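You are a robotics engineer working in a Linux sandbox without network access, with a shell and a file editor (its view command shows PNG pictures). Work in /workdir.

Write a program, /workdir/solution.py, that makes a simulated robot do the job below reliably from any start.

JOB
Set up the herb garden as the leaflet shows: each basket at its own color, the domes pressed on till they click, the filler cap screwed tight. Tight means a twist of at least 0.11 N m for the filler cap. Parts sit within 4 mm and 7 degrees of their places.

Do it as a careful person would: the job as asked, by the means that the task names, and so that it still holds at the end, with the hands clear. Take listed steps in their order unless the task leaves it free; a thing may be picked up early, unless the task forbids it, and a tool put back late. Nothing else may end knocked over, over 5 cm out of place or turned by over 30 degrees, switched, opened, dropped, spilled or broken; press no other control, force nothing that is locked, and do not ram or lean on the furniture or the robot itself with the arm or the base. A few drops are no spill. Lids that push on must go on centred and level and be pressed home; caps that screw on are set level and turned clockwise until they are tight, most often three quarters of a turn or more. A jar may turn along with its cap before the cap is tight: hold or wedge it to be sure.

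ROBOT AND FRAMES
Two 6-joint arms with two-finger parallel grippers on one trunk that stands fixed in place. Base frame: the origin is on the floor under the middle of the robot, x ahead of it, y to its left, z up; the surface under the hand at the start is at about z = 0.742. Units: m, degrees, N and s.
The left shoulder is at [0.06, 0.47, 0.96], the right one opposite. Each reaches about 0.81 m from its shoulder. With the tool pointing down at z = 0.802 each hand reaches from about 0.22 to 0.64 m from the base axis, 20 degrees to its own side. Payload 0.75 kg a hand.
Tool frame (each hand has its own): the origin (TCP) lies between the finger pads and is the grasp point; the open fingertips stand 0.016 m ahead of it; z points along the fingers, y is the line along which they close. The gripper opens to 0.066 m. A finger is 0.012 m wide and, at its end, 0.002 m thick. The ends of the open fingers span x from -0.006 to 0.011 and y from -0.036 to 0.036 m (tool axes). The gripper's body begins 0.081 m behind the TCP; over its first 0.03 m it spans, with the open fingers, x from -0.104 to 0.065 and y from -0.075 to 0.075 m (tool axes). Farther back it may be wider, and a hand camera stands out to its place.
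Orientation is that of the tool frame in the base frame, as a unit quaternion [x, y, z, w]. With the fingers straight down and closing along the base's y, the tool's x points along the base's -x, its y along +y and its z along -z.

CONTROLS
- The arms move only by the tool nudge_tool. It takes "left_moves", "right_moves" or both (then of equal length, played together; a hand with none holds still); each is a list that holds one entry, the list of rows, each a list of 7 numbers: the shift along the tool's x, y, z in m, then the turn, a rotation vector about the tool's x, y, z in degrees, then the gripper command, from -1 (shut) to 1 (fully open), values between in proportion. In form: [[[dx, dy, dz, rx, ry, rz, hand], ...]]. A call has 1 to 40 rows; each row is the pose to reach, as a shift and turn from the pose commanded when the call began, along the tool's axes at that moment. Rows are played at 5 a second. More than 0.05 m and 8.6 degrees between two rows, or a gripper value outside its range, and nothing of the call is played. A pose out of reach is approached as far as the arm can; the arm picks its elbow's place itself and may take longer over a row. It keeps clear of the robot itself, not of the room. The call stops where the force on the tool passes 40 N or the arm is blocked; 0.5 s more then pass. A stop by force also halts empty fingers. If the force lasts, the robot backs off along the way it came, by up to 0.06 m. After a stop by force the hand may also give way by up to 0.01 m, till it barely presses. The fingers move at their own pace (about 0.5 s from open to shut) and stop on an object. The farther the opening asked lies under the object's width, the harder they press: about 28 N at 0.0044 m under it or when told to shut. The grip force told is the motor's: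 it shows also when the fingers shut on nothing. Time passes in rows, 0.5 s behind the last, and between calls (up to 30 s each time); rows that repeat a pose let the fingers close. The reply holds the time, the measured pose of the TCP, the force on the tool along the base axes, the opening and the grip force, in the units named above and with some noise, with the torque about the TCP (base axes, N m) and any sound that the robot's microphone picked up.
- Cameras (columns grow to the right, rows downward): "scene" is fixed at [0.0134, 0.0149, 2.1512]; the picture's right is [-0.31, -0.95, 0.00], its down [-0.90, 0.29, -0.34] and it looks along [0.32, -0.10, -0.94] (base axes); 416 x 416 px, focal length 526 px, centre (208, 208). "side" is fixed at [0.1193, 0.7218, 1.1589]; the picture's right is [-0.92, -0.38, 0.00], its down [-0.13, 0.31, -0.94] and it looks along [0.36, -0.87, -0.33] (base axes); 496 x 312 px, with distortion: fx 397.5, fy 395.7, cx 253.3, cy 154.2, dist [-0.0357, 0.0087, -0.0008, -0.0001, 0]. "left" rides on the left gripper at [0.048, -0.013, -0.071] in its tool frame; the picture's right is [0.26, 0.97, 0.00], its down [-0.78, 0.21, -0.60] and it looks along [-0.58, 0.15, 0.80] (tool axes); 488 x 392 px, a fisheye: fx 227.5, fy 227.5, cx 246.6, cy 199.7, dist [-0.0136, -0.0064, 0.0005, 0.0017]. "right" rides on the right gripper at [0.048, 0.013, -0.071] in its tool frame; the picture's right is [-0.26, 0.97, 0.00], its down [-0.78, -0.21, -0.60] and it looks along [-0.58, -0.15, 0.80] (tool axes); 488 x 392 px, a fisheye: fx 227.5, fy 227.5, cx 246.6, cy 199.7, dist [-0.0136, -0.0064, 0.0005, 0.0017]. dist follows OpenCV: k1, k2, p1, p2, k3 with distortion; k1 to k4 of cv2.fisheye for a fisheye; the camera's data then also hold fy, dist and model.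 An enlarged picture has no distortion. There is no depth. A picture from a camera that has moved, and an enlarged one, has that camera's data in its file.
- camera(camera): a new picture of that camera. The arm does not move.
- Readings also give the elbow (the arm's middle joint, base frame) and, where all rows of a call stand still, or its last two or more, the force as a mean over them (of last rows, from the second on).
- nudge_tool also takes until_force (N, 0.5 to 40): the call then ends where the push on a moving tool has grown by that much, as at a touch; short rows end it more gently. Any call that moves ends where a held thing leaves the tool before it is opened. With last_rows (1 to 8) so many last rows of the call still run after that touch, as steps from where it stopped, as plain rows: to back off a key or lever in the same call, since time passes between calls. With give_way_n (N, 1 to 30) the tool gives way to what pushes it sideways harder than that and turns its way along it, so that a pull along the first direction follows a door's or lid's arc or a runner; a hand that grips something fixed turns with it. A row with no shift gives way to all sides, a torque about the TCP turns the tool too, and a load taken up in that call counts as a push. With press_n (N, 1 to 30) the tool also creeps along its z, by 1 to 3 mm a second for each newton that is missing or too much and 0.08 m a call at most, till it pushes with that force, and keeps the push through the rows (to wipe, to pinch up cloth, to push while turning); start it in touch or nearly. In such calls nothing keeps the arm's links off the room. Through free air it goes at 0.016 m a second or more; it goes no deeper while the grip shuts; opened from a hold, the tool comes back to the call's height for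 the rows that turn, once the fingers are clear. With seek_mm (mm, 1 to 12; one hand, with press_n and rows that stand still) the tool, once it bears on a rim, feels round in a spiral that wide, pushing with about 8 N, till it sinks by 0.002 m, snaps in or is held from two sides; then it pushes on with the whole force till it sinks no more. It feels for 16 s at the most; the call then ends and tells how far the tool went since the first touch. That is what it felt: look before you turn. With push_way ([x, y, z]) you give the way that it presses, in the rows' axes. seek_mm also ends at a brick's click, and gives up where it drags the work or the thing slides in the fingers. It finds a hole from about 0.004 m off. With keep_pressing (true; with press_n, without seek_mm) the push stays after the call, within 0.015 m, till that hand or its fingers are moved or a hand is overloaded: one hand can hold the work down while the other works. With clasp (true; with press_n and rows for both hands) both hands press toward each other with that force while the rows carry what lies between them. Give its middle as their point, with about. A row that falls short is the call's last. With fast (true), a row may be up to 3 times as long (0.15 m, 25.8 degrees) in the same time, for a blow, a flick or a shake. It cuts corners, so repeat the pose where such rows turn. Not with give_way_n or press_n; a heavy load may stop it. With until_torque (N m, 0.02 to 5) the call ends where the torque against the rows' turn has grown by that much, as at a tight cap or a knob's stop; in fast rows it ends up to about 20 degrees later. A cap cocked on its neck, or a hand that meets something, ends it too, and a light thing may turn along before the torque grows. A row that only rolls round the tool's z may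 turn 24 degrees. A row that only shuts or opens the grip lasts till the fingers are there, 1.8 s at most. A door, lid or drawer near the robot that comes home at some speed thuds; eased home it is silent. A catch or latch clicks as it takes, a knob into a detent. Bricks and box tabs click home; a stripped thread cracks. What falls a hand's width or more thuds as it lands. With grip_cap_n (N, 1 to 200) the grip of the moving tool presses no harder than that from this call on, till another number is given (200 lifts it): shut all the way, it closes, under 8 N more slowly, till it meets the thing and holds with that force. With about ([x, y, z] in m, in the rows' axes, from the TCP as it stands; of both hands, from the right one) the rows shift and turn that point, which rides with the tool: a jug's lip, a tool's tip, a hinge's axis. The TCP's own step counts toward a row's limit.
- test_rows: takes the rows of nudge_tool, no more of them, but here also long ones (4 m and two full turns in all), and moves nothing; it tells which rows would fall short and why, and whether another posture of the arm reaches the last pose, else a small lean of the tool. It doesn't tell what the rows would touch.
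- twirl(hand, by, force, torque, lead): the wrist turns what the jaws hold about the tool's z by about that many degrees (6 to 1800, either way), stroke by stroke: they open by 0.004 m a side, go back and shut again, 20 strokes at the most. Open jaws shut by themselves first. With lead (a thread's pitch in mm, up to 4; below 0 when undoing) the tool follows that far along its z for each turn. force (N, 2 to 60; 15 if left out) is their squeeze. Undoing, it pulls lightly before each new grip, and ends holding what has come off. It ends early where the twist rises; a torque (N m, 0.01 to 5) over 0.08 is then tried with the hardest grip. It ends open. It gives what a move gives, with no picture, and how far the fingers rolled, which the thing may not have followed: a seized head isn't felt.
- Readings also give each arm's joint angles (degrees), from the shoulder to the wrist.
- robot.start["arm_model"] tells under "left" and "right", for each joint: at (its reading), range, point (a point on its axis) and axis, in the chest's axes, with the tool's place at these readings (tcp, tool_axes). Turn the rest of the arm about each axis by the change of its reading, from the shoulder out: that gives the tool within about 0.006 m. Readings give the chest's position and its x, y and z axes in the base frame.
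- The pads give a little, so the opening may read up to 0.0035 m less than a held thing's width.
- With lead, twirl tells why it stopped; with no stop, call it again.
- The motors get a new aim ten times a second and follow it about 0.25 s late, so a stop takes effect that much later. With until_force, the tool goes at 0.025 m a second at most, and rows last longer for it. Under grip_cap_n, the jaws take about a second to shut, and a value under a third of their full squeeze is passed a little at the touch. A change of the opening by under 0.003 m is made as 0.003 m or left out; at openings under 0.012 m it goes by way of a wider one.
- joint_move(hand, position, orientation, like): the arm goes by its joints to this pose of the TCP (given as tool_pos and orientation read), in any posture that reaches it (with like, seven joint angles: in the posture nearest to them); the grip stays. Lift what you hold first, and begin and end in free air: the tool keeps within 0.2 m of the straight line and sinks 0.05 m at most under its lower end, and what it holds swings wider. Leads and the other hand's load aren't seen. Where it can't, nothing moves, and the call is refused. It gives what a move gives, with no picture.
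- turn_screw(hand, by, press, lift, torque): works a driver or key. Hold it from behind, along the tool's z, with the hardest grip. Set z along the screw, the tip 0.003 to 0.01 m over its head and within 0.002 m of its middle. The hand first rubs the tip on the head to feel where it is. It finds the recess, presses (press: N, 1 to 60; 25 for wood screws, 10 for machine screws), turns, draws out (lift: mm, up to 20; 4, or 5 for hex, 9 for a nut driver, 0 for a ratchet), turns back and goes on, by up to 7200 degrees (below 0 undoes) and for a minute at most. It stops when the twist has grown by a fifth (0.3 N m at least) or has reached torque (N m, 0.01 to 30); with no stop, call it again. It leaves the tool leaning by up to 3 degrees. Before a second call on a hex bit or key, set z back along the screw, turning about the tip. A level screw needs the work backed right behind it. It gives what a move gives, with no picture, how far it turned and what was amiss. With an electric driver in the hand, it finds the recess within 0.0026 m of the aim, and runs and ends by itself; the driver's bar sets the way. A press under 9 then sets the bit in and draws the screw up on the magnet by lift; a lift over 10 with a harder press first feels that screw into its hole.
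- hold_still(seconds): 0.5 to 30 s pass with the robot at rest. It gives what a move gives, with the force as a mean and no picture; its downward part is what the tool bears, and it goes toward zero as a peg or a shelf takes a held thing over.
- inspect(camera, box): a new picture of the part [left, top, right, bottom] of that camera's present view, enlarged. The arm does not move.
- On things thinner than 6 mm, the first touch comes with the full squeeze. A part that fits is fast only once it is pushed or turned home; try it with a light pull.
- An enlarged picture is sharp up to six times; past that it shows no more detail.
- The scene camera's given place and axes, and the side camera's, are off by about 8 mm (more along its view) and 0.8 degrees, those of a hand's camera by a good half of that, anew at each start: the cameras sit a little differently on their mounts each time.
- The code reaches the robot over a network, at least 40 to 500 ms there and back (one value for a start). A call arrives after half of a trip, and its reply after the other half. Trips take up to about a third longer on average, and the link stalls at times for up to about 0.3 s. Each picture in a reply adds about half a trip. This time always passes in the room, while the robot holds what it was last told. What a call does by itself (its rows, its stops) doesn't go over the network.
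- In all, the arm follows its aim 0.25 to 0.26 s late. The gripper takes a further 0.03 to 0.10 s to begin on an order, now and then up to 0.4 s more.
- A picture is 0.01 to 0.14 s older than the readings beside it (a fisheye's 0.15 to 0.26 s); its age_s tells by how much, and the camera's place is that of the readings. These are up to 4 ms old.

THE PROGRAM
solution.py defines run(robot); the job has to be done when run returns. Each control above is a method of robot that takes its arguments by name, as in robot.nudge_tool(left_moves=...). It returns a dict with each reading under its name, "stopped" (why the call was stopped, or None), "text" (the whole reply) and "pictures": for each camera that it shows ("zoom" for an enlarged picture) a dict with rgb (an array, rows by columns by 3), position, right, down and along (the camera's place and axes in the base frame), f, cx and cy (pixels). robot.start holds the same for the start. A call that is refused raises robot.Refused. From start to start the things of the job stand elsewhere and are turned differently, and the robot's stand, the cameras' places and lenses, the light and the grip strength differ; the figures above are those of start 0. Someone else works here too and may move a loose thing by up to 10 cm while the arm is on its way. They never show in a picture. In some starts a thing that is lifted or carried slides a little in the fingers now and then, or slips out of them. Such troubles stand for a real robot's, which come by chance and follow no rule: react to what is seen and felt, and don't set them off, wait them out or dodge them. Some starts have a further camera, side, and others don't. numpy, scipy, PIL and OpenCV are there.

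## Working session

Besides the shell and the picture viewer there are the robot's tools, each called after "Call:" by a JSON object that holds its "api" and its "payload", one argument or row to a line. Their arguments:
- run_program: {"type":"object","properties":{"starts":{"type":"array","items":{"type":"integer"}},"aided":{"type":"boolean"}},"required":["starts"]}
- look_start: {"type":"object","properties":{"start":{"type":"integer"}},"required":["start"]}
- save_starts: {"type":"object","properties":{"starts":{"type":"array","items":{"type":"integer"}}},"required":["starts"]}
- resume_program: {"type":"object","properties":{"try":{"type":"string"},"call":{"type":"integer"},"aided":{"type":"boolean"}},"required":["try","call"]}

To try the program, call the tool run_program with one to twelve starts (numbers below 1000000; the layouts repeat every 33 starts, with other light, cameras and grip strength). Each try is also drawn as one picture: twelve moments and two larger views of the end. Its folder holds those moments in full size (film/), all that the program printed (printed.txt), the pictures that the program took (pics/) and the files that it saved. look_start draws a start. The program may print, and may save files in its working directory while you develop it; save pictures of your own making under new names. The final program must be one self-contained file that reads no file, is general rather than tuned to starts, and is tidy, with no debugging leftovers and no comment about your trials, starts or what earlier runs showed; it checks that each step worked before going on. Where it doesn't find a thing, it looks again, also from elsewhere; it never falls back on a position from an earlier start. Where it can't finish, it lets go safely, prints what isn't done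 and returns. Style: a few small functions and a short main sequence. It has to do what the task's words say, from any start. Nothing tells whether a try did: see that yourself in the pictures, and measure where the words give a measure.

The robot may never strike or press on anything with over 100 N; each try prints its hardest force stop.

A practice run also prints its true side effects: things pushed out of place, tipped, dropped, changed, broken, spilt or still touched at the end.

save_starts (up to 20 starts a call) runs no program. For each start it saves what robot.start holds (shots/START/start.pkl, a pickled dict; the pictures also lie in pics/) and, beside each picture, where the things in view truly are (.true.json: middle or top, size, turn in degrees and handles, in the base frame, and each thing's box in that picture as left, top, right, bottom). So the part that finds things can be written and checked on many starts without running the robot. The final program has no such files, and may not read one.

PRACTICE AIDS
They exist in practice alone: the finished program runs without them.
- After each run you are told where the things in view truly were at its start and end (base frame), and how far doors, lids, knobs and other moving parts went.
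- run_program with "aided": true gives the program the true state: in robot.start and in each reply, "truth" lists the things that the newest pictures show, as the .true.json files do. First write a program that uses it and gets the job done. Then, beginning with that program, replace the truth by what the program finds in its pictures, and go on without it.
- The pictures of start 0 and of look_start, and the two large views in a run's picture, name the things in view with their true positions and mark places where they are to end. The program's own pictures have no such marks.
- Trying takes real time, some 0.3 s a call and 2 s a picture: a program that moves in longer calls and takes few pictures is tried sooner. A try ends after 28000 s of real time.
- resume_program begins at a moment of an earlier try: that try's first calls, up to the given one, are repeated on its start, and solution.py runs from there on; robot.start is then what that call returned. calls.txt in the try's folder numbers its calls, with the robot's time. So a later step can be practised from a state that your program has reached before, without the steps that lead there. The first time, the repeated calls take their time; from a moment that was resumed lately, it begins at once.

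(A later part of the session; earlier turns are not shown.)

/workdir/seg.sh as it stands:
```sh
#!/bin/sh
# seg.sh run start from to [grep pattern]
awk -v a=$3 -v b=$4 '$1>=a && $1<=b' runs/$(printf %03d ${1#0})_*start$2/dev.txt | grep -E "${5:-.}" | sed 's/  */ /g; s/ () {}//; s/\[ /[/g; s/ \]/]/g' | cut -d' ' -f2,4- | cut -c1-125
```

Call:
{"api": "run_program", "payload": {
  "starts": [143,132,89,95,99,107]
}}

```text
start 143: the program ran to its end; ended at 390 s after 182 calls; force stops 0; side effects: none; picture: runs/056_start143/film.png
truly, at the start (base frame, m): herb garden tank middle [0.548, 0.122, 0.767], turned -79.0 degrees; garden pump middle [0.388, -0.085, 0.757], turned -74.0 degrees; herb garden deck middle [0.276, 0.302, 0.75], turned -86.0 degrees; green pod basket middle [0.387, -0.25, 0.759], turned -78.0 degrees; peat sponge middle [0.445, -0.097, 0.762], turned -144.0 degrees; yellow pod basket middle [0.299, 0.083, 0.759], turned -139.0 degrees; peat sponge middle [0.379, 0.066, 0.762], turned -106.0 degrees; blue pod basket middle [0.387, -0.16, 0.759], turned -96.0 degrees; peat sponge middle [0.525, -0.068, 0.762], turned 164.0 degrees; purple pod basket middle [0.311, -0.116, 0.759], turned -116.0 degrees; peat sponge middle [0.584, -0.079, 0.762], turned 146.0 degrees; orange pod basket middle [0.31, 0.016, 0.759], turned -76.0 degrees; peat sponge middle [0.33, -0.191, 0.762], turned 131.0 degrees; lamp post middle [0.383, -0.36, 0.742], turned -57.0 degrees; grow lamp middle [0.647, -0.284, 0.75], turned 162.0 degrees; filler cap middle [0.499, -0.154, 0.743], turned 95.0 degrees
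truly, at the end (base frame, m): herb garden tank middle [0.548, 0.122, 0.767], turned -79.0 degrees; garden pump middle [0.367, 0.299, 0.757], turned 112.0 degrees; herb garden deck middle [0.276, 0.302, 0.75], turned -86.0 degrees; green pod basket middle [0.387, -0.25, 0.759], turned -78.0 degrees; peat sponge middle [0.445, -0.097, 0.762], turned -144.0 degrees; yellow pod basket middle [0.299, 0.083, 0.759], turned -139.0 degrees; peat sponge middle [0.379, 0.066, 0.762], turned -106.0 degrees; blue pod basket middle [0.387, -0.16, 0.759], turned -96.0 degrees; peat sponge middle [0.525, -0.068, 0.762], turned 164.0 degrees; purple pod basket middle [0.304, -0.147, 0.759], turned -107.0 degrees; peat sponge middle [0.584, -0.079, 0.762], turned 146.0 degrees; orange pod basket middle [0.31, 0.016, 0.759], turned -76.0 degrees; peat sponge middle [0.33, -0.191, 0.762], turned 131.0 degrees; lamp post middle [0.383, -0.36, 0.742], turned -57.0 degrees; grow lamp middle [0.647, -0.284, 0.75], turned 162.0 degrees; filler cap middle [0.499, -0.154, 0.743], turned 95.0 degrees
pump: dropped by the harness
pump: it is not between the fingers
pump: it is not between the fingers
pump: it is not between the fingers
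pump: it does not show in the hand
Stopped

start 132: the program ran to its end; ended at 604 s after 265 calls; force stops 0; side effects: none; picture: runs/056_start132/film.png
truly, at the start (base frame, m): herb garden tank middle [0.5, -0.164, 0.78], turned -95.0 degrees; garden pump middle [0.311, -0.258, 0.77], turned -159.0 degrees; herb garden deck middle [0.38, 0.162, 0.762], turned -94.0 degrees; green pod basket middle [0.219, -0.346, 0.772], turned -82.0 degrees; peat sponge middle [0.336, -0.202, 0.775], turned -164.0 degrees; yellow pod basket middle [0.257, -0.078, 0.772], turned -111.0 degrees; peat sponge middle [0.32, -0.147, 0.775], turned -79.0 degrees; blue pod basket middle [0.312, -0.342, 0.772], turned 9.0 degrees; peat sponge middle [0.389, -0.341, 0.775], turned 112.0 degrees; purple pod basket middle [0.237, -0.226, 0.772], turned -102.0 degrees; peat sponge middle [0.281, -0.576, 0.775], turned 72.0 degrees; orange pod basket middle [0.264, -0.156, 0.772], turned -14.0 degrees; peat sponge middle [0.612, -0.411, 0.775], turned 19.0 degrees; lamp post middle [0.306, -0.472, 0.755], turned -102.0 degrees; grow lamp middle [0.494, -0.518, 0.763], turned 79.0 degrees; filler cap middle [0.371, -0.416, 0.755], turned 23.0 degrees
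truly, at the end (base frame, m): herb garden tank middle [0.497, -0.163, 0.78], turned -95.0 degrees; garden pump middle [0.514, -0.094, 0.776], turned 86.0 degrees; herb garden deck middle [0.485, -0.163, 0.822], turned -95.0 degrees; green pod basket middle [0.219, -0.346, 0.772], turned -82.0 degrees; peat sponge middle [0.336, -0.202, 0.775], turned -164.0 degrees; yellow pod basket middle [0.257, -0.078, 0.772], turned -111.0 degrees; peat sponge middle [0.32, -0.147, 0.775], turned -79.0 degrees; blue pod basket middle [0.312, -0.342, 0.772], turned 9.0 degrees; peat sponge middle [0.389, -0.341, 0.775], turned 112.0 degrees; purple pod basket middle [0.237, -0.226, 0.772], turned -102.0 degrees; peat sponge middle [0.281, -0.576, 0.775], turned 72.0 degrees; orange pod basket middle [0.264, -0.156, 0.772], turned -14.0 degrees; peat sponge middle [0.612, -0.411, 0.775], turned 19.0 degrees; lamp post middle [0.306, -0.472, 0.755], turned -102.0 degrees; grow lamp middle [0.494, -0.518, 0.763], turned 79.0 degrees; filler cap middle [0.508, -0.266, 0.827], turned 66.0 degrees
pump: dropped by the harness
deck: dropped by the harness
filler cap: dropped by the harness

start 89: the program ran to its end; ended at 598 s after 347 calls; force stops 0; side effects: none; picture: runs/056_start89/film.png
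truly, at the start (base frame, m): herb garden tank middle [0.447, -0.083, 0.764], turned -82.0 degrees; garden pump middle [0.351, -0.522, 0.754], turned 154.0 degrees; herb garden deck middle [0.251, 0.113, 0.747], turned -79.0 degrees; green pod basket middle [0.311, -0.303, 0.756], turned -65.0 degrees; peat sponge middle [0.565, 0.152, 0.759], turned -76.0 degrees; yellow pod basket middle [0.319, -0.091, 0.756], turned -149.0 degrees; peat sponge middle [0.469, 0.13, 0.759], turned 78.0 degrees; blue pod basket middle [0.288, -0.377, 0.756], turned -149.0 degrees; peat sponge middle [0.55, -0.014, 0.759], turned 112.0 degrees; purple pod basket middle [0.295, -0.23, 0.756], turned 63.0 degrees; peat sponge middle [0.377, -0.297, 0.759], turned -107.0 degrees; orange pod basket middle [0.233, -0.131, 0.756], turned -76.0 degrees; peat sponge middle [0.35, -0.378, 0.759], turned 114.0 degrees; lamp post middle [0.371, -0.462, 0.739], turned -82.0 degrees; grow lamp middle [0.603, -0.396, 0.747], turned -169.0 degrees; filler cap middle [0.41, -0.381, 0.74], turned 44.0 degrees
truly, at the end (base frame, m): herb garden tank middle [0.447, -0.083, 0.764], turned -82.0 degrees; garden pump middle [0.448, -0.013, 0.76], turned 98.0 degrees; herb garden deck middle [0.434, -0.085, 0.807], turned -82.0 degrees; green pod basket middle [0.311, -0.303, 0.756], turned -65.0 degrees; peat sponge middle [0.565, 0.152, 0.759], turned -76.0 degrees; yellow pod basket middle [0.351, -0.408, 0.748], turned -67.0 degrees; peat sponge middle [0.469, 0.13, 0.759], turned 78.0 degrees; blue pod basket middle [0.288, -0.377, 0.756], turned -149.0 degrees; peat sponge middle [0.55, -0.014, 0.759], turned 112.0 degrees; purple pod basket middle [0.295, -0.23, 0.756], turned 63.0 degrees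; peat sponge middle [0.33, -0.284, 0.743], turned -145.0 degrees; orange pod basket middle [0.233, -0.131, 0.756], turned -76.0 degrees; peat sponge middle [0.349, -0.378, 0.759], turned 113.0 degrees; lamp post middle [0.371, -0.462, 0.739], turned -82.0 degrees; grow lamp middle [0.603, -0.396, 0.747], turned -169.0 degrees; filler cap middle [0.48, -0.179, 0.811], turned 18.0 degrees
pump: dropped by the harness
deck: dropped by the harness
filler cap: dropped by the harness

start 95: the program ran to its end; ended at 782 s after 421 calls; force stops 0; side effects: none; picture: runs/056_start95/film.png
truly, at the start (base frame, m): herb garden tank middle [0.475, 0.028, 0.782], turned -90.0 degrees; garden pump middle [0.389, -0.3, 0.772], turned 14.0 degrees; herb garden deck middle [0.317, 0.291, 0.765], turned -95.0 degrees; green pod basket middle [0.324, -0.172, 0.774], turned -173.0 degrees; peat sponge middle [0.482, 0.399, 0.777], turned 106.0 degrees; yellow pod basket middle [0.35, -0.02, 0.774], turned -91.0 degrees; peat sponge middle [0.509, 0.244, 0.777], turned -141.0 degrees; blue pod basket middle [0.264, -0.326, 0.774], turned -178.0 degrees; peat sponge middle [0.298, -0.082, 0.777], turned -38.0 degrees; purple pod basket middle [0.245, -0.136, 0.774], turned -92.0 degrees; peat sponge middle [0.602, -0.042, 0.777], turned -8.0 degrees; orange pod basket middle [0.317, 0.068, 0.774], turned -81.0 degrees; peat sponge middle [0.331, -0.301, 0.777], turned 133.0 degrees; lamp post middle [0.3, -0.381, 0.757], turned -97.0 degrees; grow lamp middle [0.519, -0.291, 0.765], turned -87.0 degrees; filler cap middle [0.32, -0.231, 0.758], turned -176.0 degrees
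truly, at the end (base frame, m): herb garden tank middle [0.471, 0.027, 0.782], turned -91.0 degrees; garden pump middle [0.483, 0.096, 0.778], turned 88.0 degrees; herb garden deck middle [0.458, 0.026, 0.825], turned -91.0 degrees; green pod basket middle [0.324, -0.172, 0.774], turned -173.0 degrees; peat sponge middle [0.482, 0.399, 0.777], turned 106.0 degrees; yellow pod basket middle [0.35, -0.02, 0.774], turned -91.0 degrees; peat sponge middle [0.509, 0.244, 0.777], turned -141.0 degrees; blue pod basket middle [0.264, -0.326, 0.774], turned -178.0 degrees; peat sponge middle [0.298, -0.082, 0.777], turned -38.0 degrees; purple pod basket middle [0.245, -0.136, 0.774], turned -92.0 degrees; peat sponge middle [0.602, -0.042, 0.777], turned -8.0 degrees; orange pod basket middle [0.317, 0.068, 0.774], turned -81.0 degrees; peat sponge middle [0.331, -0.301, 0.777], turned 133.0 degrees; lamp post middle [0.3, -0.381, 0.757], turned -97.0 degrees; grow lamp middle [0.519, -0.291, 0.765], turned -87.0 degrees; filler cap middle [0.489, -0.075, 0.829], turned 44.0 degrees
pump: dropped by the harness
pump: stopped in row 9 (left hand): the held thing left the tool; the commanded pose is now the measured one
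pump: it does not show in the hand
deck: dropped by the harness
deck: it or its place does not show
filler cap: dropped by the harness

start 99: the program ran to its end; ended at 715 s after 332 calls; force stops 1, the hardest at 40 N; side effects: none; picture: runs/056_start99/film.png
truly, at the start (base frame, m): herb garden tank middle [0.5, -0.164, 0.782], turned -95.0 degrees; garden pump middle [0.311, -0.258, 0.772], turned -159.0 degrees; herb garden deck middle [0.38, 0.162, 0.764], turned -94.0 degrees; green pod basket middle [0.219, -0.346, 0.774], turned -82.0 degrees; peat sponge middle [0.336, -0.202, 0.777], turned -164.0 degrees; yellow pod basket middle [0.257, -0.078, 0.774], turned -111.0 degrees; peat sponge middle [0.32, -0.147, 0.777], turned -79.0 degrees; blue pod basket middle [0.312, -0.342, 0.774], turned 9.0 degrees; peat sponge middle [0.389, -0.341, 0.777], turned 112.0 degrees; purple pod basket middle [0.237, -0.226, 0.774], turned -102.0 degrees; peat sponge middle [0.281, -0.576, 0.777], turned 72.0 degrees; orange pod basket middle [0.264, -0.156, 0.774], turned -14.0 degrees; peat sponge middle [0.612, -0.411, 0.777], turned 19.0 degrees; lamp post middle [0.306, -0.472, 0.757], turned -102.0 degrees; grow lamp middle [0.494, -0.518, 0.764], turned 79.0 degrees; filler cap middle [0.371, -0.416, 0.757], turned 23.0 degrees
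truly, at the end (base frame, m): herb garden tank middle [0.498, -0.165, 0.782], turned -95.0 degrees; garden pump middle [0.516, -0.096, 0.778], turned 84.0 degrees; herb garden deck middle [0.487, -0.163, 0.824], turned -95.0 degrees; green pod basket middle [0.219, -0.346, 0.774], turned -82.0 degrees; peat sponge middle [0.362, -0.166, 0.76], turned -97.0 degrees; yellow pod basket middle [0.257, -0.078, 0.774], turned -111.0 degrees; peat sponge middle [0.32, -0.147, 0.777], turned -79.0 degrees; blue pod basket middle [0.312, -0.342, 0.774], turned 9.0 degrees; peat sponge middle [0.389, -0.341, 0.777], turned 112.0 degrees; purple pod basket middle [0.237, -0.226, 0.774], turned -102.0 degrees; peat sponge middle [0.281, -0.576, 0.777], turned 72.0 degrees; orange pod basket middle [0.264, -0.156, 0.774], turned -14.0 degrees; peat sponge middle [0.612, -0.411, 0.777], turned 19.0 degrees; lamp post middle [0.306, -0.472, 0.757], turned -102.0 degrees; grow lamp middle [0.494, -0.518, 0.764], turned 79.0 degrees; filler cap middle [0.512, -0.266, 0.828], turned 48.0 degrees
pump: dropped by the harness
deck: dropped by the harness
filler cap: dropped by the harness
filler cap: stopped in row 2 (right hand): the force on the tool passed its limit at 40 N (the readings are from after the stop); the commanded pose is now the measured one

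start 107: the program ran to its end; ended at 532 s after 299 calls; force stops 0; side effects: none; picture: runs/056_start107/film.png
truly, at the start (base frame, m): herb garden tank middle [0.545, 0.011, 0.782], turned 76.0 degrees; garden pump middle [0.304, -0.404, 0.772], turned 30.0 degrees; herb garden deck middle [0.382, 0.367, 0.765], turned -88.0 degrees; green pod basket middle [0.38, -0.074, 0.774], turned 165.0 degrees; peat sponge middle [0.707, 0.249, 0.777], turned -79.0 degrees; yellow pod basket middle [0.311, 0.071, 0.774], turned -83.0 degrees; peat sponge middle [0.411, -0.133, 0.777], turned 44.0 degrees; blue pod basket middle [0.354, -0.208, 0.774], turned -141.0 degrees; peat sponge middle [0.385, 0.073, 0.777], turned 147.0 degrees; purple pod basket middle [0.306, -0.105, 0.774], turned 24.0 degrees; peat sponge middle [0.372, 0.135, 0.777], turned -100.0 degrees; orange pod basket middle [0.284, -0.015, 0.774], turned -89.0 degrees; peat sponge middle [0.465, -0.382, 0.777], turned -174.0 degrees; lamp post middle [0.344, -0.343, 0.757], turned -97.0 degrees; grow lamp middle [0.581, -0.305, 0.765], turned -97.0 degrees; filler cap middle [0.485, -0.22, 0.758], turned -178.0 degrees
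truly, at the end (base frame, m): herb garden tank middle [0.545, 0.011, 0.782], turned 76.0 degrees; herb garden deck middle [0.556, 0.009, 0.825], turned 76.0 degrees; green pod basket middle [0.38, -0.074, 0.774], turned 165.0 degrees; peat sponge middle [0.707, 0.249, 0.777], turned -79.0 degrees; yellow pod basket middle [0.311, 0.071, 0.774], turned -83.0 degrees; peat sponge middle [0.411, -0.133, 0.777], turned 44.0 degrees; blue pod basket middle [0.354, -0.208, 0.774], turned -141.0 degrees; peat sponge middle [0.385, 0.073, 0.777], turned 147.0 degrees; purple pod basket middle [0.306, -0.105, 0.774], turned 24.0 degrees; peat sponge middle [0.372, 0.135, 0.777], turned -100.0 degrees; orange pod basket middle [0.284, -0.015, 0.774], turned -89.0 degrees; peat sponge middle [0.465, -0.382, 0.777], turned -174.0 degrees; lamp post middle [0.344, -0.343, 0.757], turned -97.0 degrees; grow lamp middle [0.581, -0.305, 0.765], turned -97.0 degrees; filler cap middle [0.457, -0.087, 0.758], turned -62.0 degrees; pod dome middle [0.563, 0.302, 0.765], turned 75.0 degrees
pump: dropped by the harness
pump: stopped in row 4 (right hand): the held thing left the tool; the commanded pose is now the measured one
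deck: dropped by the harness
filler cap: something is in the way
filler cap: dropped by the harness
filler cap: no grip reaches both the part and its place
filler cap: no grip reaches both the part and its place
filler cap: it is not between the fingers
Stopped
```

```bash
cd /workdir; ./seg.sh 056 143 44 182 'TROUBLE|FOUND|PLAN|fit.*pump|DROP|line' | head -64; echo; ./seg.sh 056 107 150 300 'TROUBLE|FOUND|PLAN|DROP|STEP'
```

```text
45 p22 fit right pump 0.98 64 m 1.51 [1.1 -0.1 0.2 -0.1 -0.5 -0.2]
46 p22 DROP pump 10 15 [0.31 -0.05 0.82]
48 p22 TROUBLE dropped by the harness
63 p33 fit scene pump 1.00 54 m 0.91 [2.3 -0.2 0.4 0. -3.5 0.]
65 p34 fit right pump 0.99 54 m 0.94 [-0.2 0. 2.5 0. 18.5 -0.1]
65 p34 FOUND pump table [0.3 -0.09 0.75] [-0. 1. -0.]
65 p34 PLAN pump [0.3 -0.07] right tilt -20 width 0.04 stop [0.39 -0.03]
67 p35 fit right pump 0.88 43 m 0.98 [0.1 0.2 -0.3 -0. 0.3 0.]
68 p35 line right miss [1.35 0.79 -0.59] [-0.01 0.15 -0.25] F [-3.8, -6.6, 2.1] w 49.7 ()
69 p35 line right miss [-0.06 -1.05 -0.78] [0.02 0.37 -0.12] F [0.0, 1.4, 1.0] w 49.7 0
70 p36 fit right pump 0.91 43 m 1.08 [-0.2 0.6 -0.2 -0.1 -0.2 0.]
73 p37 fit right pump 0.94 68 m 1.28 [-0.2 -0.4 0.2 -0.5 1.4 -4.1]
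75 p38 fit right pump 0.93 72 m 1.24 [0.9 -3.1 0.6 0.1 -1.4 -1.7]
76 p38 line right miss [2.15 2.4 3.02] [0.38 0.01 0.03] F [-4.9, -6.9, 3.0] w 39.1 0
79 p39 fit right pump 1.00 96 m 1.26 [2.3 -1.5 -0.6 1.1 -1. 3.3]
91 p50 FOUND purple basket table [0.3 -0.15 0.76] [0. 0. 1.]
91 p50 PLAN pump [0.39 -0.02] left tilt 51 width 0.04 stop None
93 p51 fit left pump 0.89 35 m 0.87 [-0.9 0.4 2.1 -0.2 0.3 -0.5]
94 p51 line left miss [1.85 -0.16 0.91] [-0.09 -0.12 0.44] F [-3.5, 2.9, 2.7] w 49.9 ()
95 p51 line left miss [1.62 -0.6 0.33] [-0.06 -0.2 -0.] F [-5.8, 4.4, 3.3] w 49.9 0
96 p52 fit left pump 0.87 13 m 0.54 [0.5 0.1 -0.4 -0.2 0.1 -0.1]
96 p52 TROUBLE it is not between the fingers
110 p63 fit scene pump 0.89 78 m 1.09 [0.5 -0.2 0.1 -0. -2.3 -0.]
112 p64 fit left pump 0.76 81 m 1.05 [1.8 -0.3 -0.6 -0. -2.1 -0.]
112 p64 FOUND pump table [0.39 0. 0.75] [-0. 1. 0.]
112 p64 PLAN pump [0.39 -0.02] left tilt 50 width 0.04 stop None
114 p65 fit left pump 0.90 38 m 1.00 [-1.4 0.7 0.3 0. 0.3 -0.1]
115 p65 line left miss [1.7 -1.1 3.81] [-0.43 -0.38 0.51] F [-1.3, 2.5, 3.4] w 49.9 ()
116 p65 line left miss [-1.24 1.66 -0.75] [-0.08 0.25 -0.17] F [-5.6, 4.5, 4.1] w 49.9 0
117 p66 fit left pump 0.52 9 m -0.40 [0.1 -0. -0.1 -0. 0. -0.]
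117 p66 TROUBLE it is not between the fingers
131 p77 fit scene pump 0.89 78 m 1.10 [0.6 -0.2 0. -0. -2.3 -0.]
133 p78 fit left pump 0.80 81 m 1.06 [1.8 -0.2 1. -0. -2.4 -0.]
133 p78 FOUND pump table [0.39 0. 0.75] [-0. 1. 0.]
133 p78 PLAN pump [0.39 -0.02] left tilt 50 width 0.04 stop None
135 p79 fit left pump 1.00 39 m 1.06 [0.1 0.2 0.8 -0. 0.4 -0.]
136 p79 line left miss [0.2 1.9 -2.01] [0.41 0.3 0.1] F [-0.5, 0.0, 2.6] w 49.9 ()
137 p79 line left miss [0.67 0.94 0.72] [0.16 0.05 0.19] F [-3.6, 3.6, 4.4] w 49.9 0
138 p80 fit left pump 0.56 8 m -0.06 [-0. 0. 0. 0. -0. 0.]
138 p80 TROUBLE it is not between the fingers
152 p91 fit scene pump 0.89 78 m 1.10 [0.5 -0.2 0.1 -0. -2.3 -0.]
154 p92 fit left pump 0.72 81 m 1.06 [-0.9 -0.3 -0.7 -0. -2.2 -0.]
154 p92 FOUND pump table [0.39 0. 0.75] [-0. 1. 0.]
154 p92 PLAN pump [0.39 -0.02] left tilt -40 width 0.04 stop None
156 p93 fit left pump 0.92 84 m 1.25 [-0.7 0. 0.7 -0. 0.6 0.]
157 p93 line left miss [1.35 1.76 0.08] [0.24 -0.12 0.19] F [1.2, -1.3, 2.7] w 49.9 ()
158 p93 line left miss [-2.25 2.05 -0.23] [0.01 0.31 -0.02] F [-5.1, 4.2, 4.3] w 49.9 0
159 p94 fit left pump 0.94 83 m 1.35 [0.6 0.6 -0.5 -0.1 -0.1 -0.]
160 p94 line left miss [-0.81 2.05 -1.16] [0.11 -0.02 0.13] F [-3.7, 3.7, 3.7] w 49.9 0
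161 p95 fit left pump 0.97 83 m 1.38 [0.1 0.3 -0. 0.1 -0.1 -0.]
162 p95 line left miss [-1.6 0.93 -0.89] [0.06 -0.08 0.21] F [-2.3, 2.1, 1.3] w 49.9 0
163 p96 fit left pump 0.96 83 m 1.33 [0.3 0.4 -0.2 -0. -0. 0.]
166 p97 fit left pump 0.96 79 m 1.55 [2.5 0.7 -0.7 0.7 0.1 -0.4]
168 p98 fit left pump 0.98 81 m 1.50 [-0.2 0.5 -0.1 0.5 -0.1 0.6]
169 p98 line left miss [-0.05 2.16 -0.41] [0.23 0.2 0.19] F [1.3, -1.3, 1.2] w 39.1 (None,)
171 p100 TROUBLE it does not show in the hand
175 p101 fit left pump 0.97 81 m 1.57 [-0. -0.1 0. -0.1 0.2 0.2]
176 p101 line left miss [1.26 1.08 1.53] [0.19 -0.27 -0.27] F [-3.9, 3.5, 9.2] w 39.1 0
179 p102 fit left pump 0.85 74 m 1.53 [-0.1 -0.8 1.9 -0.5 0. -0.5]

160 p86 FOUND deck table [0.38 0.36 0.76] [-0. -0.01 1.]
160 p86 PLAN deck [0.38 0.36] left tilt -40 width 0.012 stop None
209 p110 STEP filler cap
215 p112 TROUBLE something is in the way
229 p123 FOUND filler cap table [0.49 -0.22 0.76] [-0. -0. 1.]
229 p123 PLAN filler cap [0.49 -0.22] right tilt -0 width 0.033 stop [0.37 -0.03]
238 p126 DROP filler cap 7 13 [0.41 -0.08 0.86]
240 p126 TROUBLE dropped by the harness
257 p138 FOUND filler cap table [0.46 -0.09 0.76] [-0. -0. -1.]
257 p138 TROUBLE no grip reaches both the part and its place
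273 p150 FOUND filler cap table [0.46 -0.09 0.76] [0. -0. -1.]
273 p150 TROUBLE no grip reaches both the part and its place
289 p162 FOUND filler cap table [0.46 -0.09 0.76] [-0. 0. 1.]
289 p162 PLAN filler cap [0.46 -0.09] right tilt -10 width 0.033 stop [0.34 0.02]
294 p164 TROUBLE it is not between the fingers
```

```bash
cd /workdir && ls && wc -l src/*.py && cat build.sh
```

```text
__pycache__
a.txt
a1.txt
a2.txt
an1.py
an3.py
an4.py
armfit.pkl
armfit.py
armfit2.py
armfit3.py
bed.py
boxfit.py
build.sh
chk.py
cmds.py
diag.py
dist.py
dump.py
ed.py
ends.py
ev.py
ev2.py
exp1.py
exp2.py
exp3.py
extra.pkl
fall.py
fing.pkl
fing.py
fing2.py
fs
fstat.py
geo.py
geo1.pkl
geo1a.pkl
geo2.py
geo_init.py
gfit.py
hit.py
jumps.py
lay.py
lib.py
logs.py
low.sh
maps.py
mock.py
mock_047.txt
mock_all.txt
mock_patch.py
mockall.sh
mont.py
o1.txt
o2.txt
obs
pics
rall.sh
replay.py
res.sh
rp
runs
seg.sh
shots
show.py
shw.py
solution.py
src
src_014
src_020b
src_029
src_034
src_035
src_037
src_042
src_048
src_054
st.py
start0
sum.sh
surv.py
sw.py
t.py
t2.py
topm.py
tr.sh
v
x.py
x1.py
x2.py
x3.py
x4.py
x5.py
x6.py
x7.py
x8.py
xr.py
    57 src/a_kin.py
   146 src/b_shape.py
   102 src/c_view.py
   116 src/d_fit.py
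    88 src/dev.py
   226 src/e_parts.py
    55 src/f_chain.py
   189 src/g_belief.py
   124 src/h_map.py
   155 src/i_arm.py
   193 src/j_bench.py
   150 src/k_plan.py
   130 src/l_look.py
   316 src/m_handle.py
    85 src/n_finish.py
    86 src/y_main.py
  2218 total
#!/bin/sh
cd /workdir; if [ "$1" = dev ]; then cat src/[a-y]_*.py src/dev.py $2 > solution.py; else cat src/[a-y]_*.py > solution.py; fi; python3 -m py_compile solution.py; wc -l solution.py
mkdir -p /tmp/chk && cd /tmp/chk && python3 -c "import runpy; runpy.run_path('/workdir/solution.py')['run']" && echo loads
```

```bash
cd /workdir && cat src/m_handle.py src/y_main.py
```

```text
# ---------------------------------------------------------------- taking and placing

class Seat:
    """Where a part belongs: a place on a holder, give or take some mm. The part is let go so far above it,
    and maybe fastened."""

    def __init__(self, holder, place, within=3.5, above=0, fasten=None):
        self.holder, self.local, self.fasten = holder, pose(np.array(place) * MM), fasten
        self.within, self.above = within * MM, above * MM

    @property
    def T(self):
        return self.holder.T @ self.local

    def holds(self, part):
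        T = max(inv(self.T) @ part.T @ part.kind.alike, key=np.trace)
        gap = apply(T, part.kind.middle) - part.kind.middle
        angle = np.linalg.norm(rotvec(T)[:2 if part.kind.round else 3])
        return (part.parent is self.holder and max(np.hypot(*gap[:2]), angle * 33 * MM) < self.within
                and gap[2] < self.within - MM + min(self.above, 2 * MM))

    def settle(self, part):
        """Takes it that the part lies level in its seat, within its play."""
        sideways = part.kind.play / MM / 1.5
        info = np.linalg.inv(spread((sideways, sideways, 0.5), (0.2, 0.2, 1e3 if part.kind.round else 2)))
        step = twist(max(inv(part.T) @ self.T @ part.kind.alike, key=np.trace))
        part.belief.update(part.slope_in(self.holder), info, info @ step)


def misfit(part, T):
    """How far the part's feet are beside and above their places at the pose T."""
    gaps = apply(part.T, part.kind.feet) - apply(T, part.kind.feet)
    return np.hypot(*gaps.T[:2]).max(), gaps[:, 2].max()


def reach_for(bench, arm, part, hold, width):
    """Brings the open fingers to both sides of a part."""
    def miss():
        return np.abs(apply(inv(arm.tool.T) @ part.T @ hold, TIP) - TIP).max()
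    call_up(bench, arm)
    arm.opening = min(width + 3 * SPARE, OPEN)
    travel(bench, arm, arm.above(part.T @ hold, 0.05))
    if not look(bench, arm, part):
        part.missed.append(part.T)
        raise Trouble('it is not where it was')
    arm.opening = min(width + SPARE, OPEN)
    across = (part.T @ hold)[:3, 1]
    arm.line(pose(0.025 * unit(Z - across[2] * across)) @ part.T @ hold)
    for allowed in (1.8, 1.8, 2.5, 3.5):
        arm.line(part.T @ hold, push=0)
        if not look(bench, arm, part) or miss() > 11 * MM:
            break
        if miss() < allowed * MM:
            return
    raise Trouble('it is not between the fingers')


def take(bench, arm, part, grip, hold):
    part.slide(1.5, 1)
    part.tried.append(grip)
    reach_for(bench, arm, part, hold, grip.width)
    arm.grip(0, part.kind.squeeze)
    if abs(arm.width - grip.width) > 7 * MM:
        raise Trouble('the fingers did not close on it')
    arm.load, arm.hold, part.landing = part, grip, None
    part.attach(arm.tool, 1.5, 3)
    if overhang(part):
        arm.line(pose((overhang(part), 0, 4 * MM)) @ arm.tool.T, push=0)
    arm.rise(0.04)
    watch(bench, arm)


def watch(bench, arm):
    """Looks at the garden and at the part in the hand, which may have slid; returns what is seen."""
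    if not arm.holding:
        raise Trouble('it slipped out of the hand')
    arm.load.loosen(arm.load.jolt() / 50)
    bench.tank.slide(0.3, 0.1)
    seen, helper = look(bench, arm, arm.load, *garden(bench)), bench.other(arm)
    if helper.gaze:
        seen += seen_in(bench, helper.camera.zoom(*helper.gaze), garden(bench) + [arm.load])
    return set(seen)


def can_hold(bench, arm, poses, spare=0):
    """Whether the hand can have its load at these poses, however that has turned in the fingers, with so many
    degrees and mm to spare."""
    part, tools = arm.load, poses @ inv(arm.load.local)
    turn = min(np.linalg.norm(rotvec(T)) for T in part.local @ part.kind.alike @ arm.hold.T)
    return (turn < 35 * DEG and within_limits(arm.aim(tools), spare * DEG).all()
            and bench.hand_room(tools, arm.width, bench.things(part)).min() > 3 * (spare - 4) * MM)


def lower(bench, arm, poses, push=None):
    """Takes the held part through these poses and tells how far it ends from the last one."""
    if not can_hold(bench, arm, poses):
        raise Trouble('it has shifted too far in the fingers')
    for T in poses @ inv(arm.load.local):
        arm.line(T, push)
    if arm.load not in watch(bench, arm) and arm.load not in watch(bench, arm):
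        raise Trouble('it does not show in the hand')
    return misfit(arm.load, poses[-1])


def bring(bench, arm, seat):
    """Carries the part over its seat, turned the way that suits the arm best."""
    part = arm.load
    costs = options(bench, part, seat.T, part.kind.depth + 0.01, [arm.hold])[1][bench.arms.index(arm), 0]
    nominal = inv(part.kind.alike[costs.argmin()] @ arm.hold.T)
    part.attach(arm.tool, 1, 1.5, arm.tool.T @ max(part.local @ part.kind.alike, key=lambda T: (T * nominal).sum()))
    travel(bench, arm, arm.above(seat.T @ inv(part.local), part.kind.depth + 0.025))
    if not watch(bench, arm) > {part} or part.kind.play < MM:
        call_helper(bench, arm, seat)
        if not watch(bench, arm) > {part}:
            raise Trouble('it or its place does not show')


def call_helper(bench, arm, seat):
    kind, helper = arm.load.kind, bench.other(arm)
    if not helper.gaze:
        look_on(bench, helper, apply(seat.T, kind.feet.mean(0) + (kind.depth + 0.01) * Z), 0.1)


def swoop(kind, way):
    """Poses from the seat by which a part comes in, leaning, along a way: its low edge catches and guides it."""
    foot, tilt = kind.feet.mean(0), cross(Z, way * kind.lean)
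    marks = ((-2.5, 8, 1), (-2.5, 1.2, 1), (3, 0, 1), (3, -3, 0.5)) if tilt.any() else ((0, 4, 0),)
    return np.array([pose(foot + along * MM * way + max(kind.depth + height * MM, -MM) * Z, share * tilt) @ pose(-foot)
                     for along, height, share in marks + ((0, -6, 0),)])


def ways_in(bench, arm, seat):
    """The swoops that the arm can make, the easy ones first, and the way straight down, over and over."""
    kind = arm.load.kind
    out = unit(apply(inv(seat.T), arm.foot[:3, 3]) * (-1, -1, 0))
    swoops = [swoop(kind, apply(T, out if kind.round else -np.sign(out))) for T in turns(4)]
    swoops.sort(key=lambda poses: np.floor(strain(arm, seat.T @ poses @ inv(arm.load.local)).max() / 3))
    while True:
        yield from (poses for poses in swoops if can_hold(bench, arm, seat.T @ poses, 2))
        yield swoop(kind, 0 * X)


def enter(bench, arm, seat):
    """Lines the part up just over its seat and tries whether it goes in: from each side, in the end also round about."""
    kind = arm.load.kind
    for k, poses in zip(range(14), ways_in(bench, arm, seat)):
        poses = pose(0.2 * kind.play * max(k - 4, 0) * rot(2.4 * k * Z) @ X) @ poses
        for _ in range(3):
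            if lower(bench, arm, seat.T @ poses[:1])[0] < kind.play:
                break
        if lower(bench, arm, seat.T @ poses[1:], 0)[1] < 2.7 * MM:
            return
        arm.rise(7 * MM)
        call_helper(bench, arm, seat)
    raise Trouble('it does not go in')


def drop_height(bench, arm, seat):
    """How far above its seat the part is let go: higher than planned, if the fingertips come too near the holder."""
    heights, holder = seat.above * np.linspace(1, 2.2, 12), (seat.holder.kind.shape, seat.holder.T)
    tools = np.array([raised(seat.T, height) for height in heights]) @ inv(arm.load.local)
    return min(heights[bench.hand_room(tools, arm.width + SPARE, [holder]) > 5 * MM], default=heights[-1])


def sink(bench, arm, seat):
    """Lowers the part home, pushing harder where it sticks; returns how far it has still to drop."""
    for push in (0, 1, 2, 3, 5, 8, 12, None):
        above, fall = misfit(arm.load, seat.T)[1], drop_height(bench, arm, seat)
        if above < fall + 2 * MM:
            return fall
        if push is None:
            raise Trouble('it does not go down')
        lower(bench, arm, raised(seat.T, max(above - 25 * arm.load.kind.play, fall))[None], push)


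def release(bench, arm, holder, fall=0):
    """Lets go, draws the hand back and tells whether the part is seen where it was put."""
    arm.grip(arm.width + SPARE)
    if arm.width < min(arm.hold.width, arm.opening - 3 * MM):
        arm.grip(0, arm.load.kind.squeeze)
        raise Trouble('the fingers have no room to open')
    part, arm.load = arm.load, None
    part.attach(holder, (1.5, 1.5, 3), 3, raised(part.T, -fall))
    arm.rise(0.04)
    return part in look(bench, arm, *garden(bench), part)


def lay(bench, arm, T):
    """Brings the held part down to the pose T on the table."""
    part = arm.load
    tools, costs = options(bench, part, T, 0.03, arm.holds())
    tool = tools[cheapest(costs[bench.arms.index(arm)])]
    travel(bench, arm, arm.above(tool, 0.03))
    watch(bench, arm)
    arm.line(raised(tool, apply(T, part.kind.middle)[2] - apply(tool @ part.local, part.kind.middle)[2] - MM), push=0)


def set_down(bench, arm, T):
    """Puts the held part on the table. A place where that fails counts as blocked from then on."""
    bench.blocked.append((arm.load.kind.shape, T))
    lay(bench, arm, T)
    bench.blocked.pop()
    release(bench, arm, bench.table)


def move(bench, part, seat):
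    """Brings a part to its seat, or first to another place on the table where one grip will not do."""
    arm, grip, hold, stopover = plan(bench, part, seat.T)
    take(bench, arm, part, grip, hold)
    if stopover is not None:
        return set_down(bench, arm, stopover)
    bring(bench, arm, seat)
    enter(bench, arm, seat)
    fall = sink(bench, arm, seat)
    if not (release(bench, arm, seat.holder, fall) and seat.holds(part)):
        raise Trouble('it does not show in its place')


def hemmed_in(bench, part):
    """Whether a part will be much harder to reach once the garden before it has grown."""
    grown = [(Shape(box(-150, 150, -55, 55, 0, 100)), bench.tank.T)]
    now, later = (options(bench, part, part.T, 0.03, obstacles=things)[1].min() for things in ([], grown))
    return later > max(now + 3, 12)


def fetch(bench, part):
    """Moves a part to a free place on the table."""
    tools, costs = options(bench, part, part.T, 0.03)
    a, g, k = cheapest(costs)
    take(bench, bench.arms[a], part, part.grips[g], inv(part.T) @ tools[g, k])
    set_down(bench, bench.arms[a], free_place(bench, bench.arms[a]))
    return True


def note_fall(bench, part):
    """Takes it that a part has fallen about straight down till it met something, and may have struck those nearby."""
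    poses = np.array([raised(part.T, -depth) for depth in np.arange(0, 0.4, 0.005)])
    part.landing = poses[np.argmax(bench.room(spread_out(poses, part.kind.shape.dots), bench.things(part)).min(1) < 0)]
    bench.struck += [other for other in bench.known(bench.tank, bench.leaflet, *bench.struck) if other.parent is bench.table
                     and part.kind.shape.distance(apply(inv(part.landing) @ other.T, other.kind.shape.dots)).min() < 0.03]
    part.attach(bench.table, 0, 0, part.landing)
    part.lose()


def free_hands(bench):
    """Puts down what the hands still hold and lifts them clear."""
    for arm in bench.arms:
        if arm.load and not arm.holding:
            note_fall(bench, arm.load)
            arm.load = None
        if not arm.load and arm.opening == 0:
            arm.grip(arm.width + SPARE)
        if not parked(arm):
            arm.rise(0.03, plumb=arm.load.kind.depth if arm.load else 0)
            arm.reset()
        if arm.load:
            set_down(bench, arm, free_place(bench, arm))


def find_again(bench, part, seat=None):
    """Looks for a part in its seat and on the table."""
    if seat and part.parent is seat.holder and shows(bench, part):
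        return
    lifted = part.parent is not bench.table
    part.lose()
    find_garden(bench)
    bench.find(bench.overview(), [part])
    if part.located and (part.toppled or part.landing is not None):
        part.lose()  # just how it lies shows only from near
    elif seat and lifted and not part.located:
        part.attach(seat.holder, (1.5, 1.5, 3), 3, seat.T)
        if not shows(bench, part):
            part.forget()
    sweep(bench, [part])
    if seat and np.linalg.norm((part.T - seat.T)[:3, 3]) < seat.within:
        part.attach(seat.holder, 1, 1)


def find_struck(bench):
    """Makes sure of the parts that a falling one may have moved."""
    while bench.struck:
        part = bench.struck.pop()
        if part.parent is bench.table and not shows(bench, part):
            find_again(bench, part)


def too_far(bench, part):
    out = part.middle - nearest_arm(bench, part.middle).foot[:3, 3]
    return np.hypot(*out[:2]) > 0.65 and np.isinf(options(bench, part, part.T, 0.03)[1].min())


def swing(bench, arm, part):
    """The first and the last pose of the post, as this arm holds it out and sweeps the part toward the other arm."""
    out, hub = part.middle - arm.foot[:3, 3], (*arm.foot[:2, 3], bench.table.T[2, 3] + 6 * MM)
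    held = pose((np.hypot(*out[:2]) - 0.05) * X, Z * np.pi / 2) @ POST.rests[0]
    return [pose(hub, Z * (np.arctan2(out[1], out[0]) + arm.side * angle * DEG)) @ held for angle in (3.5, -4)]


def rake(bench, part):
    """Brings a part nearer that no hand can reach, by means of the post."""
    if not shows(bench, part):
        part.missed.append(part.T)
        raise Trouble('it is not where it was')
    find_again(bench, bench.post)
    first, last = min((swing(bench, arm, part) for arm in bench.arms),
                      key=lambda poses: sum(options(bench, bench.post, T, 0.05)[1].min() for T in poses))
    arm, grip, hold, stopover = plan(bench, bench.post, first)
    take(bench, arm, bench.post, grip, hold)
    if stopover is not None:
        return set_down(bench, arm, stopover)
    lay(bench, arm, first)
    arm.line(last @ inv(first) @ arm.tool.T, push=0)
    free_hands(bench)
    find_again(bench, part)


# ---------------------------------------------------------------- the job

def left_to_right(parts):
    return sorted(parts, key=lambda part: -part.T[1, 3])


def steps(bench):
    """Each part with its seat, in the leaflet's order."""
    yield bench.pump, Seat(bench.tank, (*CRADLE, FLOOR))
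    on_tank = bench.deck, Seat(bench.tank, (0, 0, RIM - LIP))
    yield on_tank
    yield bench.cap, Seat(bench.deck, (*NECK, NECK_TOP - 3), fasten=screw)
    yield on_tank  # the screwing may have shifted it
    for colour, hole in zip(label_colours(bench), HOLES):
        yield bench.baskets[colour], Seat(bench.deck, (*hole, DECK_TOP - FLANGE))
    baskets = left_to_right(bench.baskets.values())
    for sponge, basket in zip(left_to_right(bench.sponges), baskets):
        yield sponge, Seat(basket, (0, 0, 3), above=9)
    for dome, basket in zip(left_to_right(bench.domes), baskets):
        yield dome, Seat(basket, (0, 0, 39), above=2, fasten=press)
    yield bench.post, Seat(bench.tank, (*SOCKET, SOCKET_FLOOR + 80), within=5)
    yield bench.lamp, Seat(bench.post, (0, -LAMP_SOCKET[1], 80 - LAMP.depth / MM), within=8)


def install(bench, part, seat):
    if part.landing is None:
        find_struck(bench)
    if part.parent is bench.table and part not in (bench.post, bench.lamp) and too_far(bench, part):
        rake(bench, part)
    elif not seat.holds(part):
        move(bench, part, seat)
    if not seat.holds(part):
        return False
    if seat.fasten:
        seat.fasten(bench, part, seat)
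    elif not seat.above:
        seat.settle(part)
    return True


def attempt(work, bench, part, *seat):
    """Repeats a piece of work till it is done. After a trouble it frees the hands and finds the part again."""
    bench.link.clicks, troubled = 0, False
    for _ in range(12):
        try:
            if troubled:
                free_hands(bench)
                find_again(bench, part, *seat)
                troubled = False
            if work(bench, part, *seat):
                return
        except MISHAPS as trouble:
            print(f'{part.name}: {trouble}')
            troubled = True
    raise Trouble(f'the {part.name} could not be fitted')


def withdraw(bench):
    """Takes the hands away. What they cannot put down is let go in the end."""
    for count in range(4):
        try:
            free_hands(bench)
            return call_up(bench, None)
        except MISHAPS as trouble:
            print(f'withdrawing: {trouble}')
        for arm in bench.arms:
            arm.load = None if count else arm.load


def run(robot):
    bench = Bench(robot)
    done = {bench.leaflet, bench.tank}
    try:
        look_around(bench)
        for part in bench.known(*done, bench.pump, bench.deck):
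            if hemmed_in(bench, part):
                attempt(fetch, bench, part)
        for part, seat in steps(bench):
            done.discard(part)
            attempt(install, bench, part, seat)
            done.add(part)
    except MISHAPS as trouble:
        print(f'Stopped, as {trouble}. Not done:', ', '.join(part.name for part in bench.parts if part not in done))
    withdraw(bench)
```

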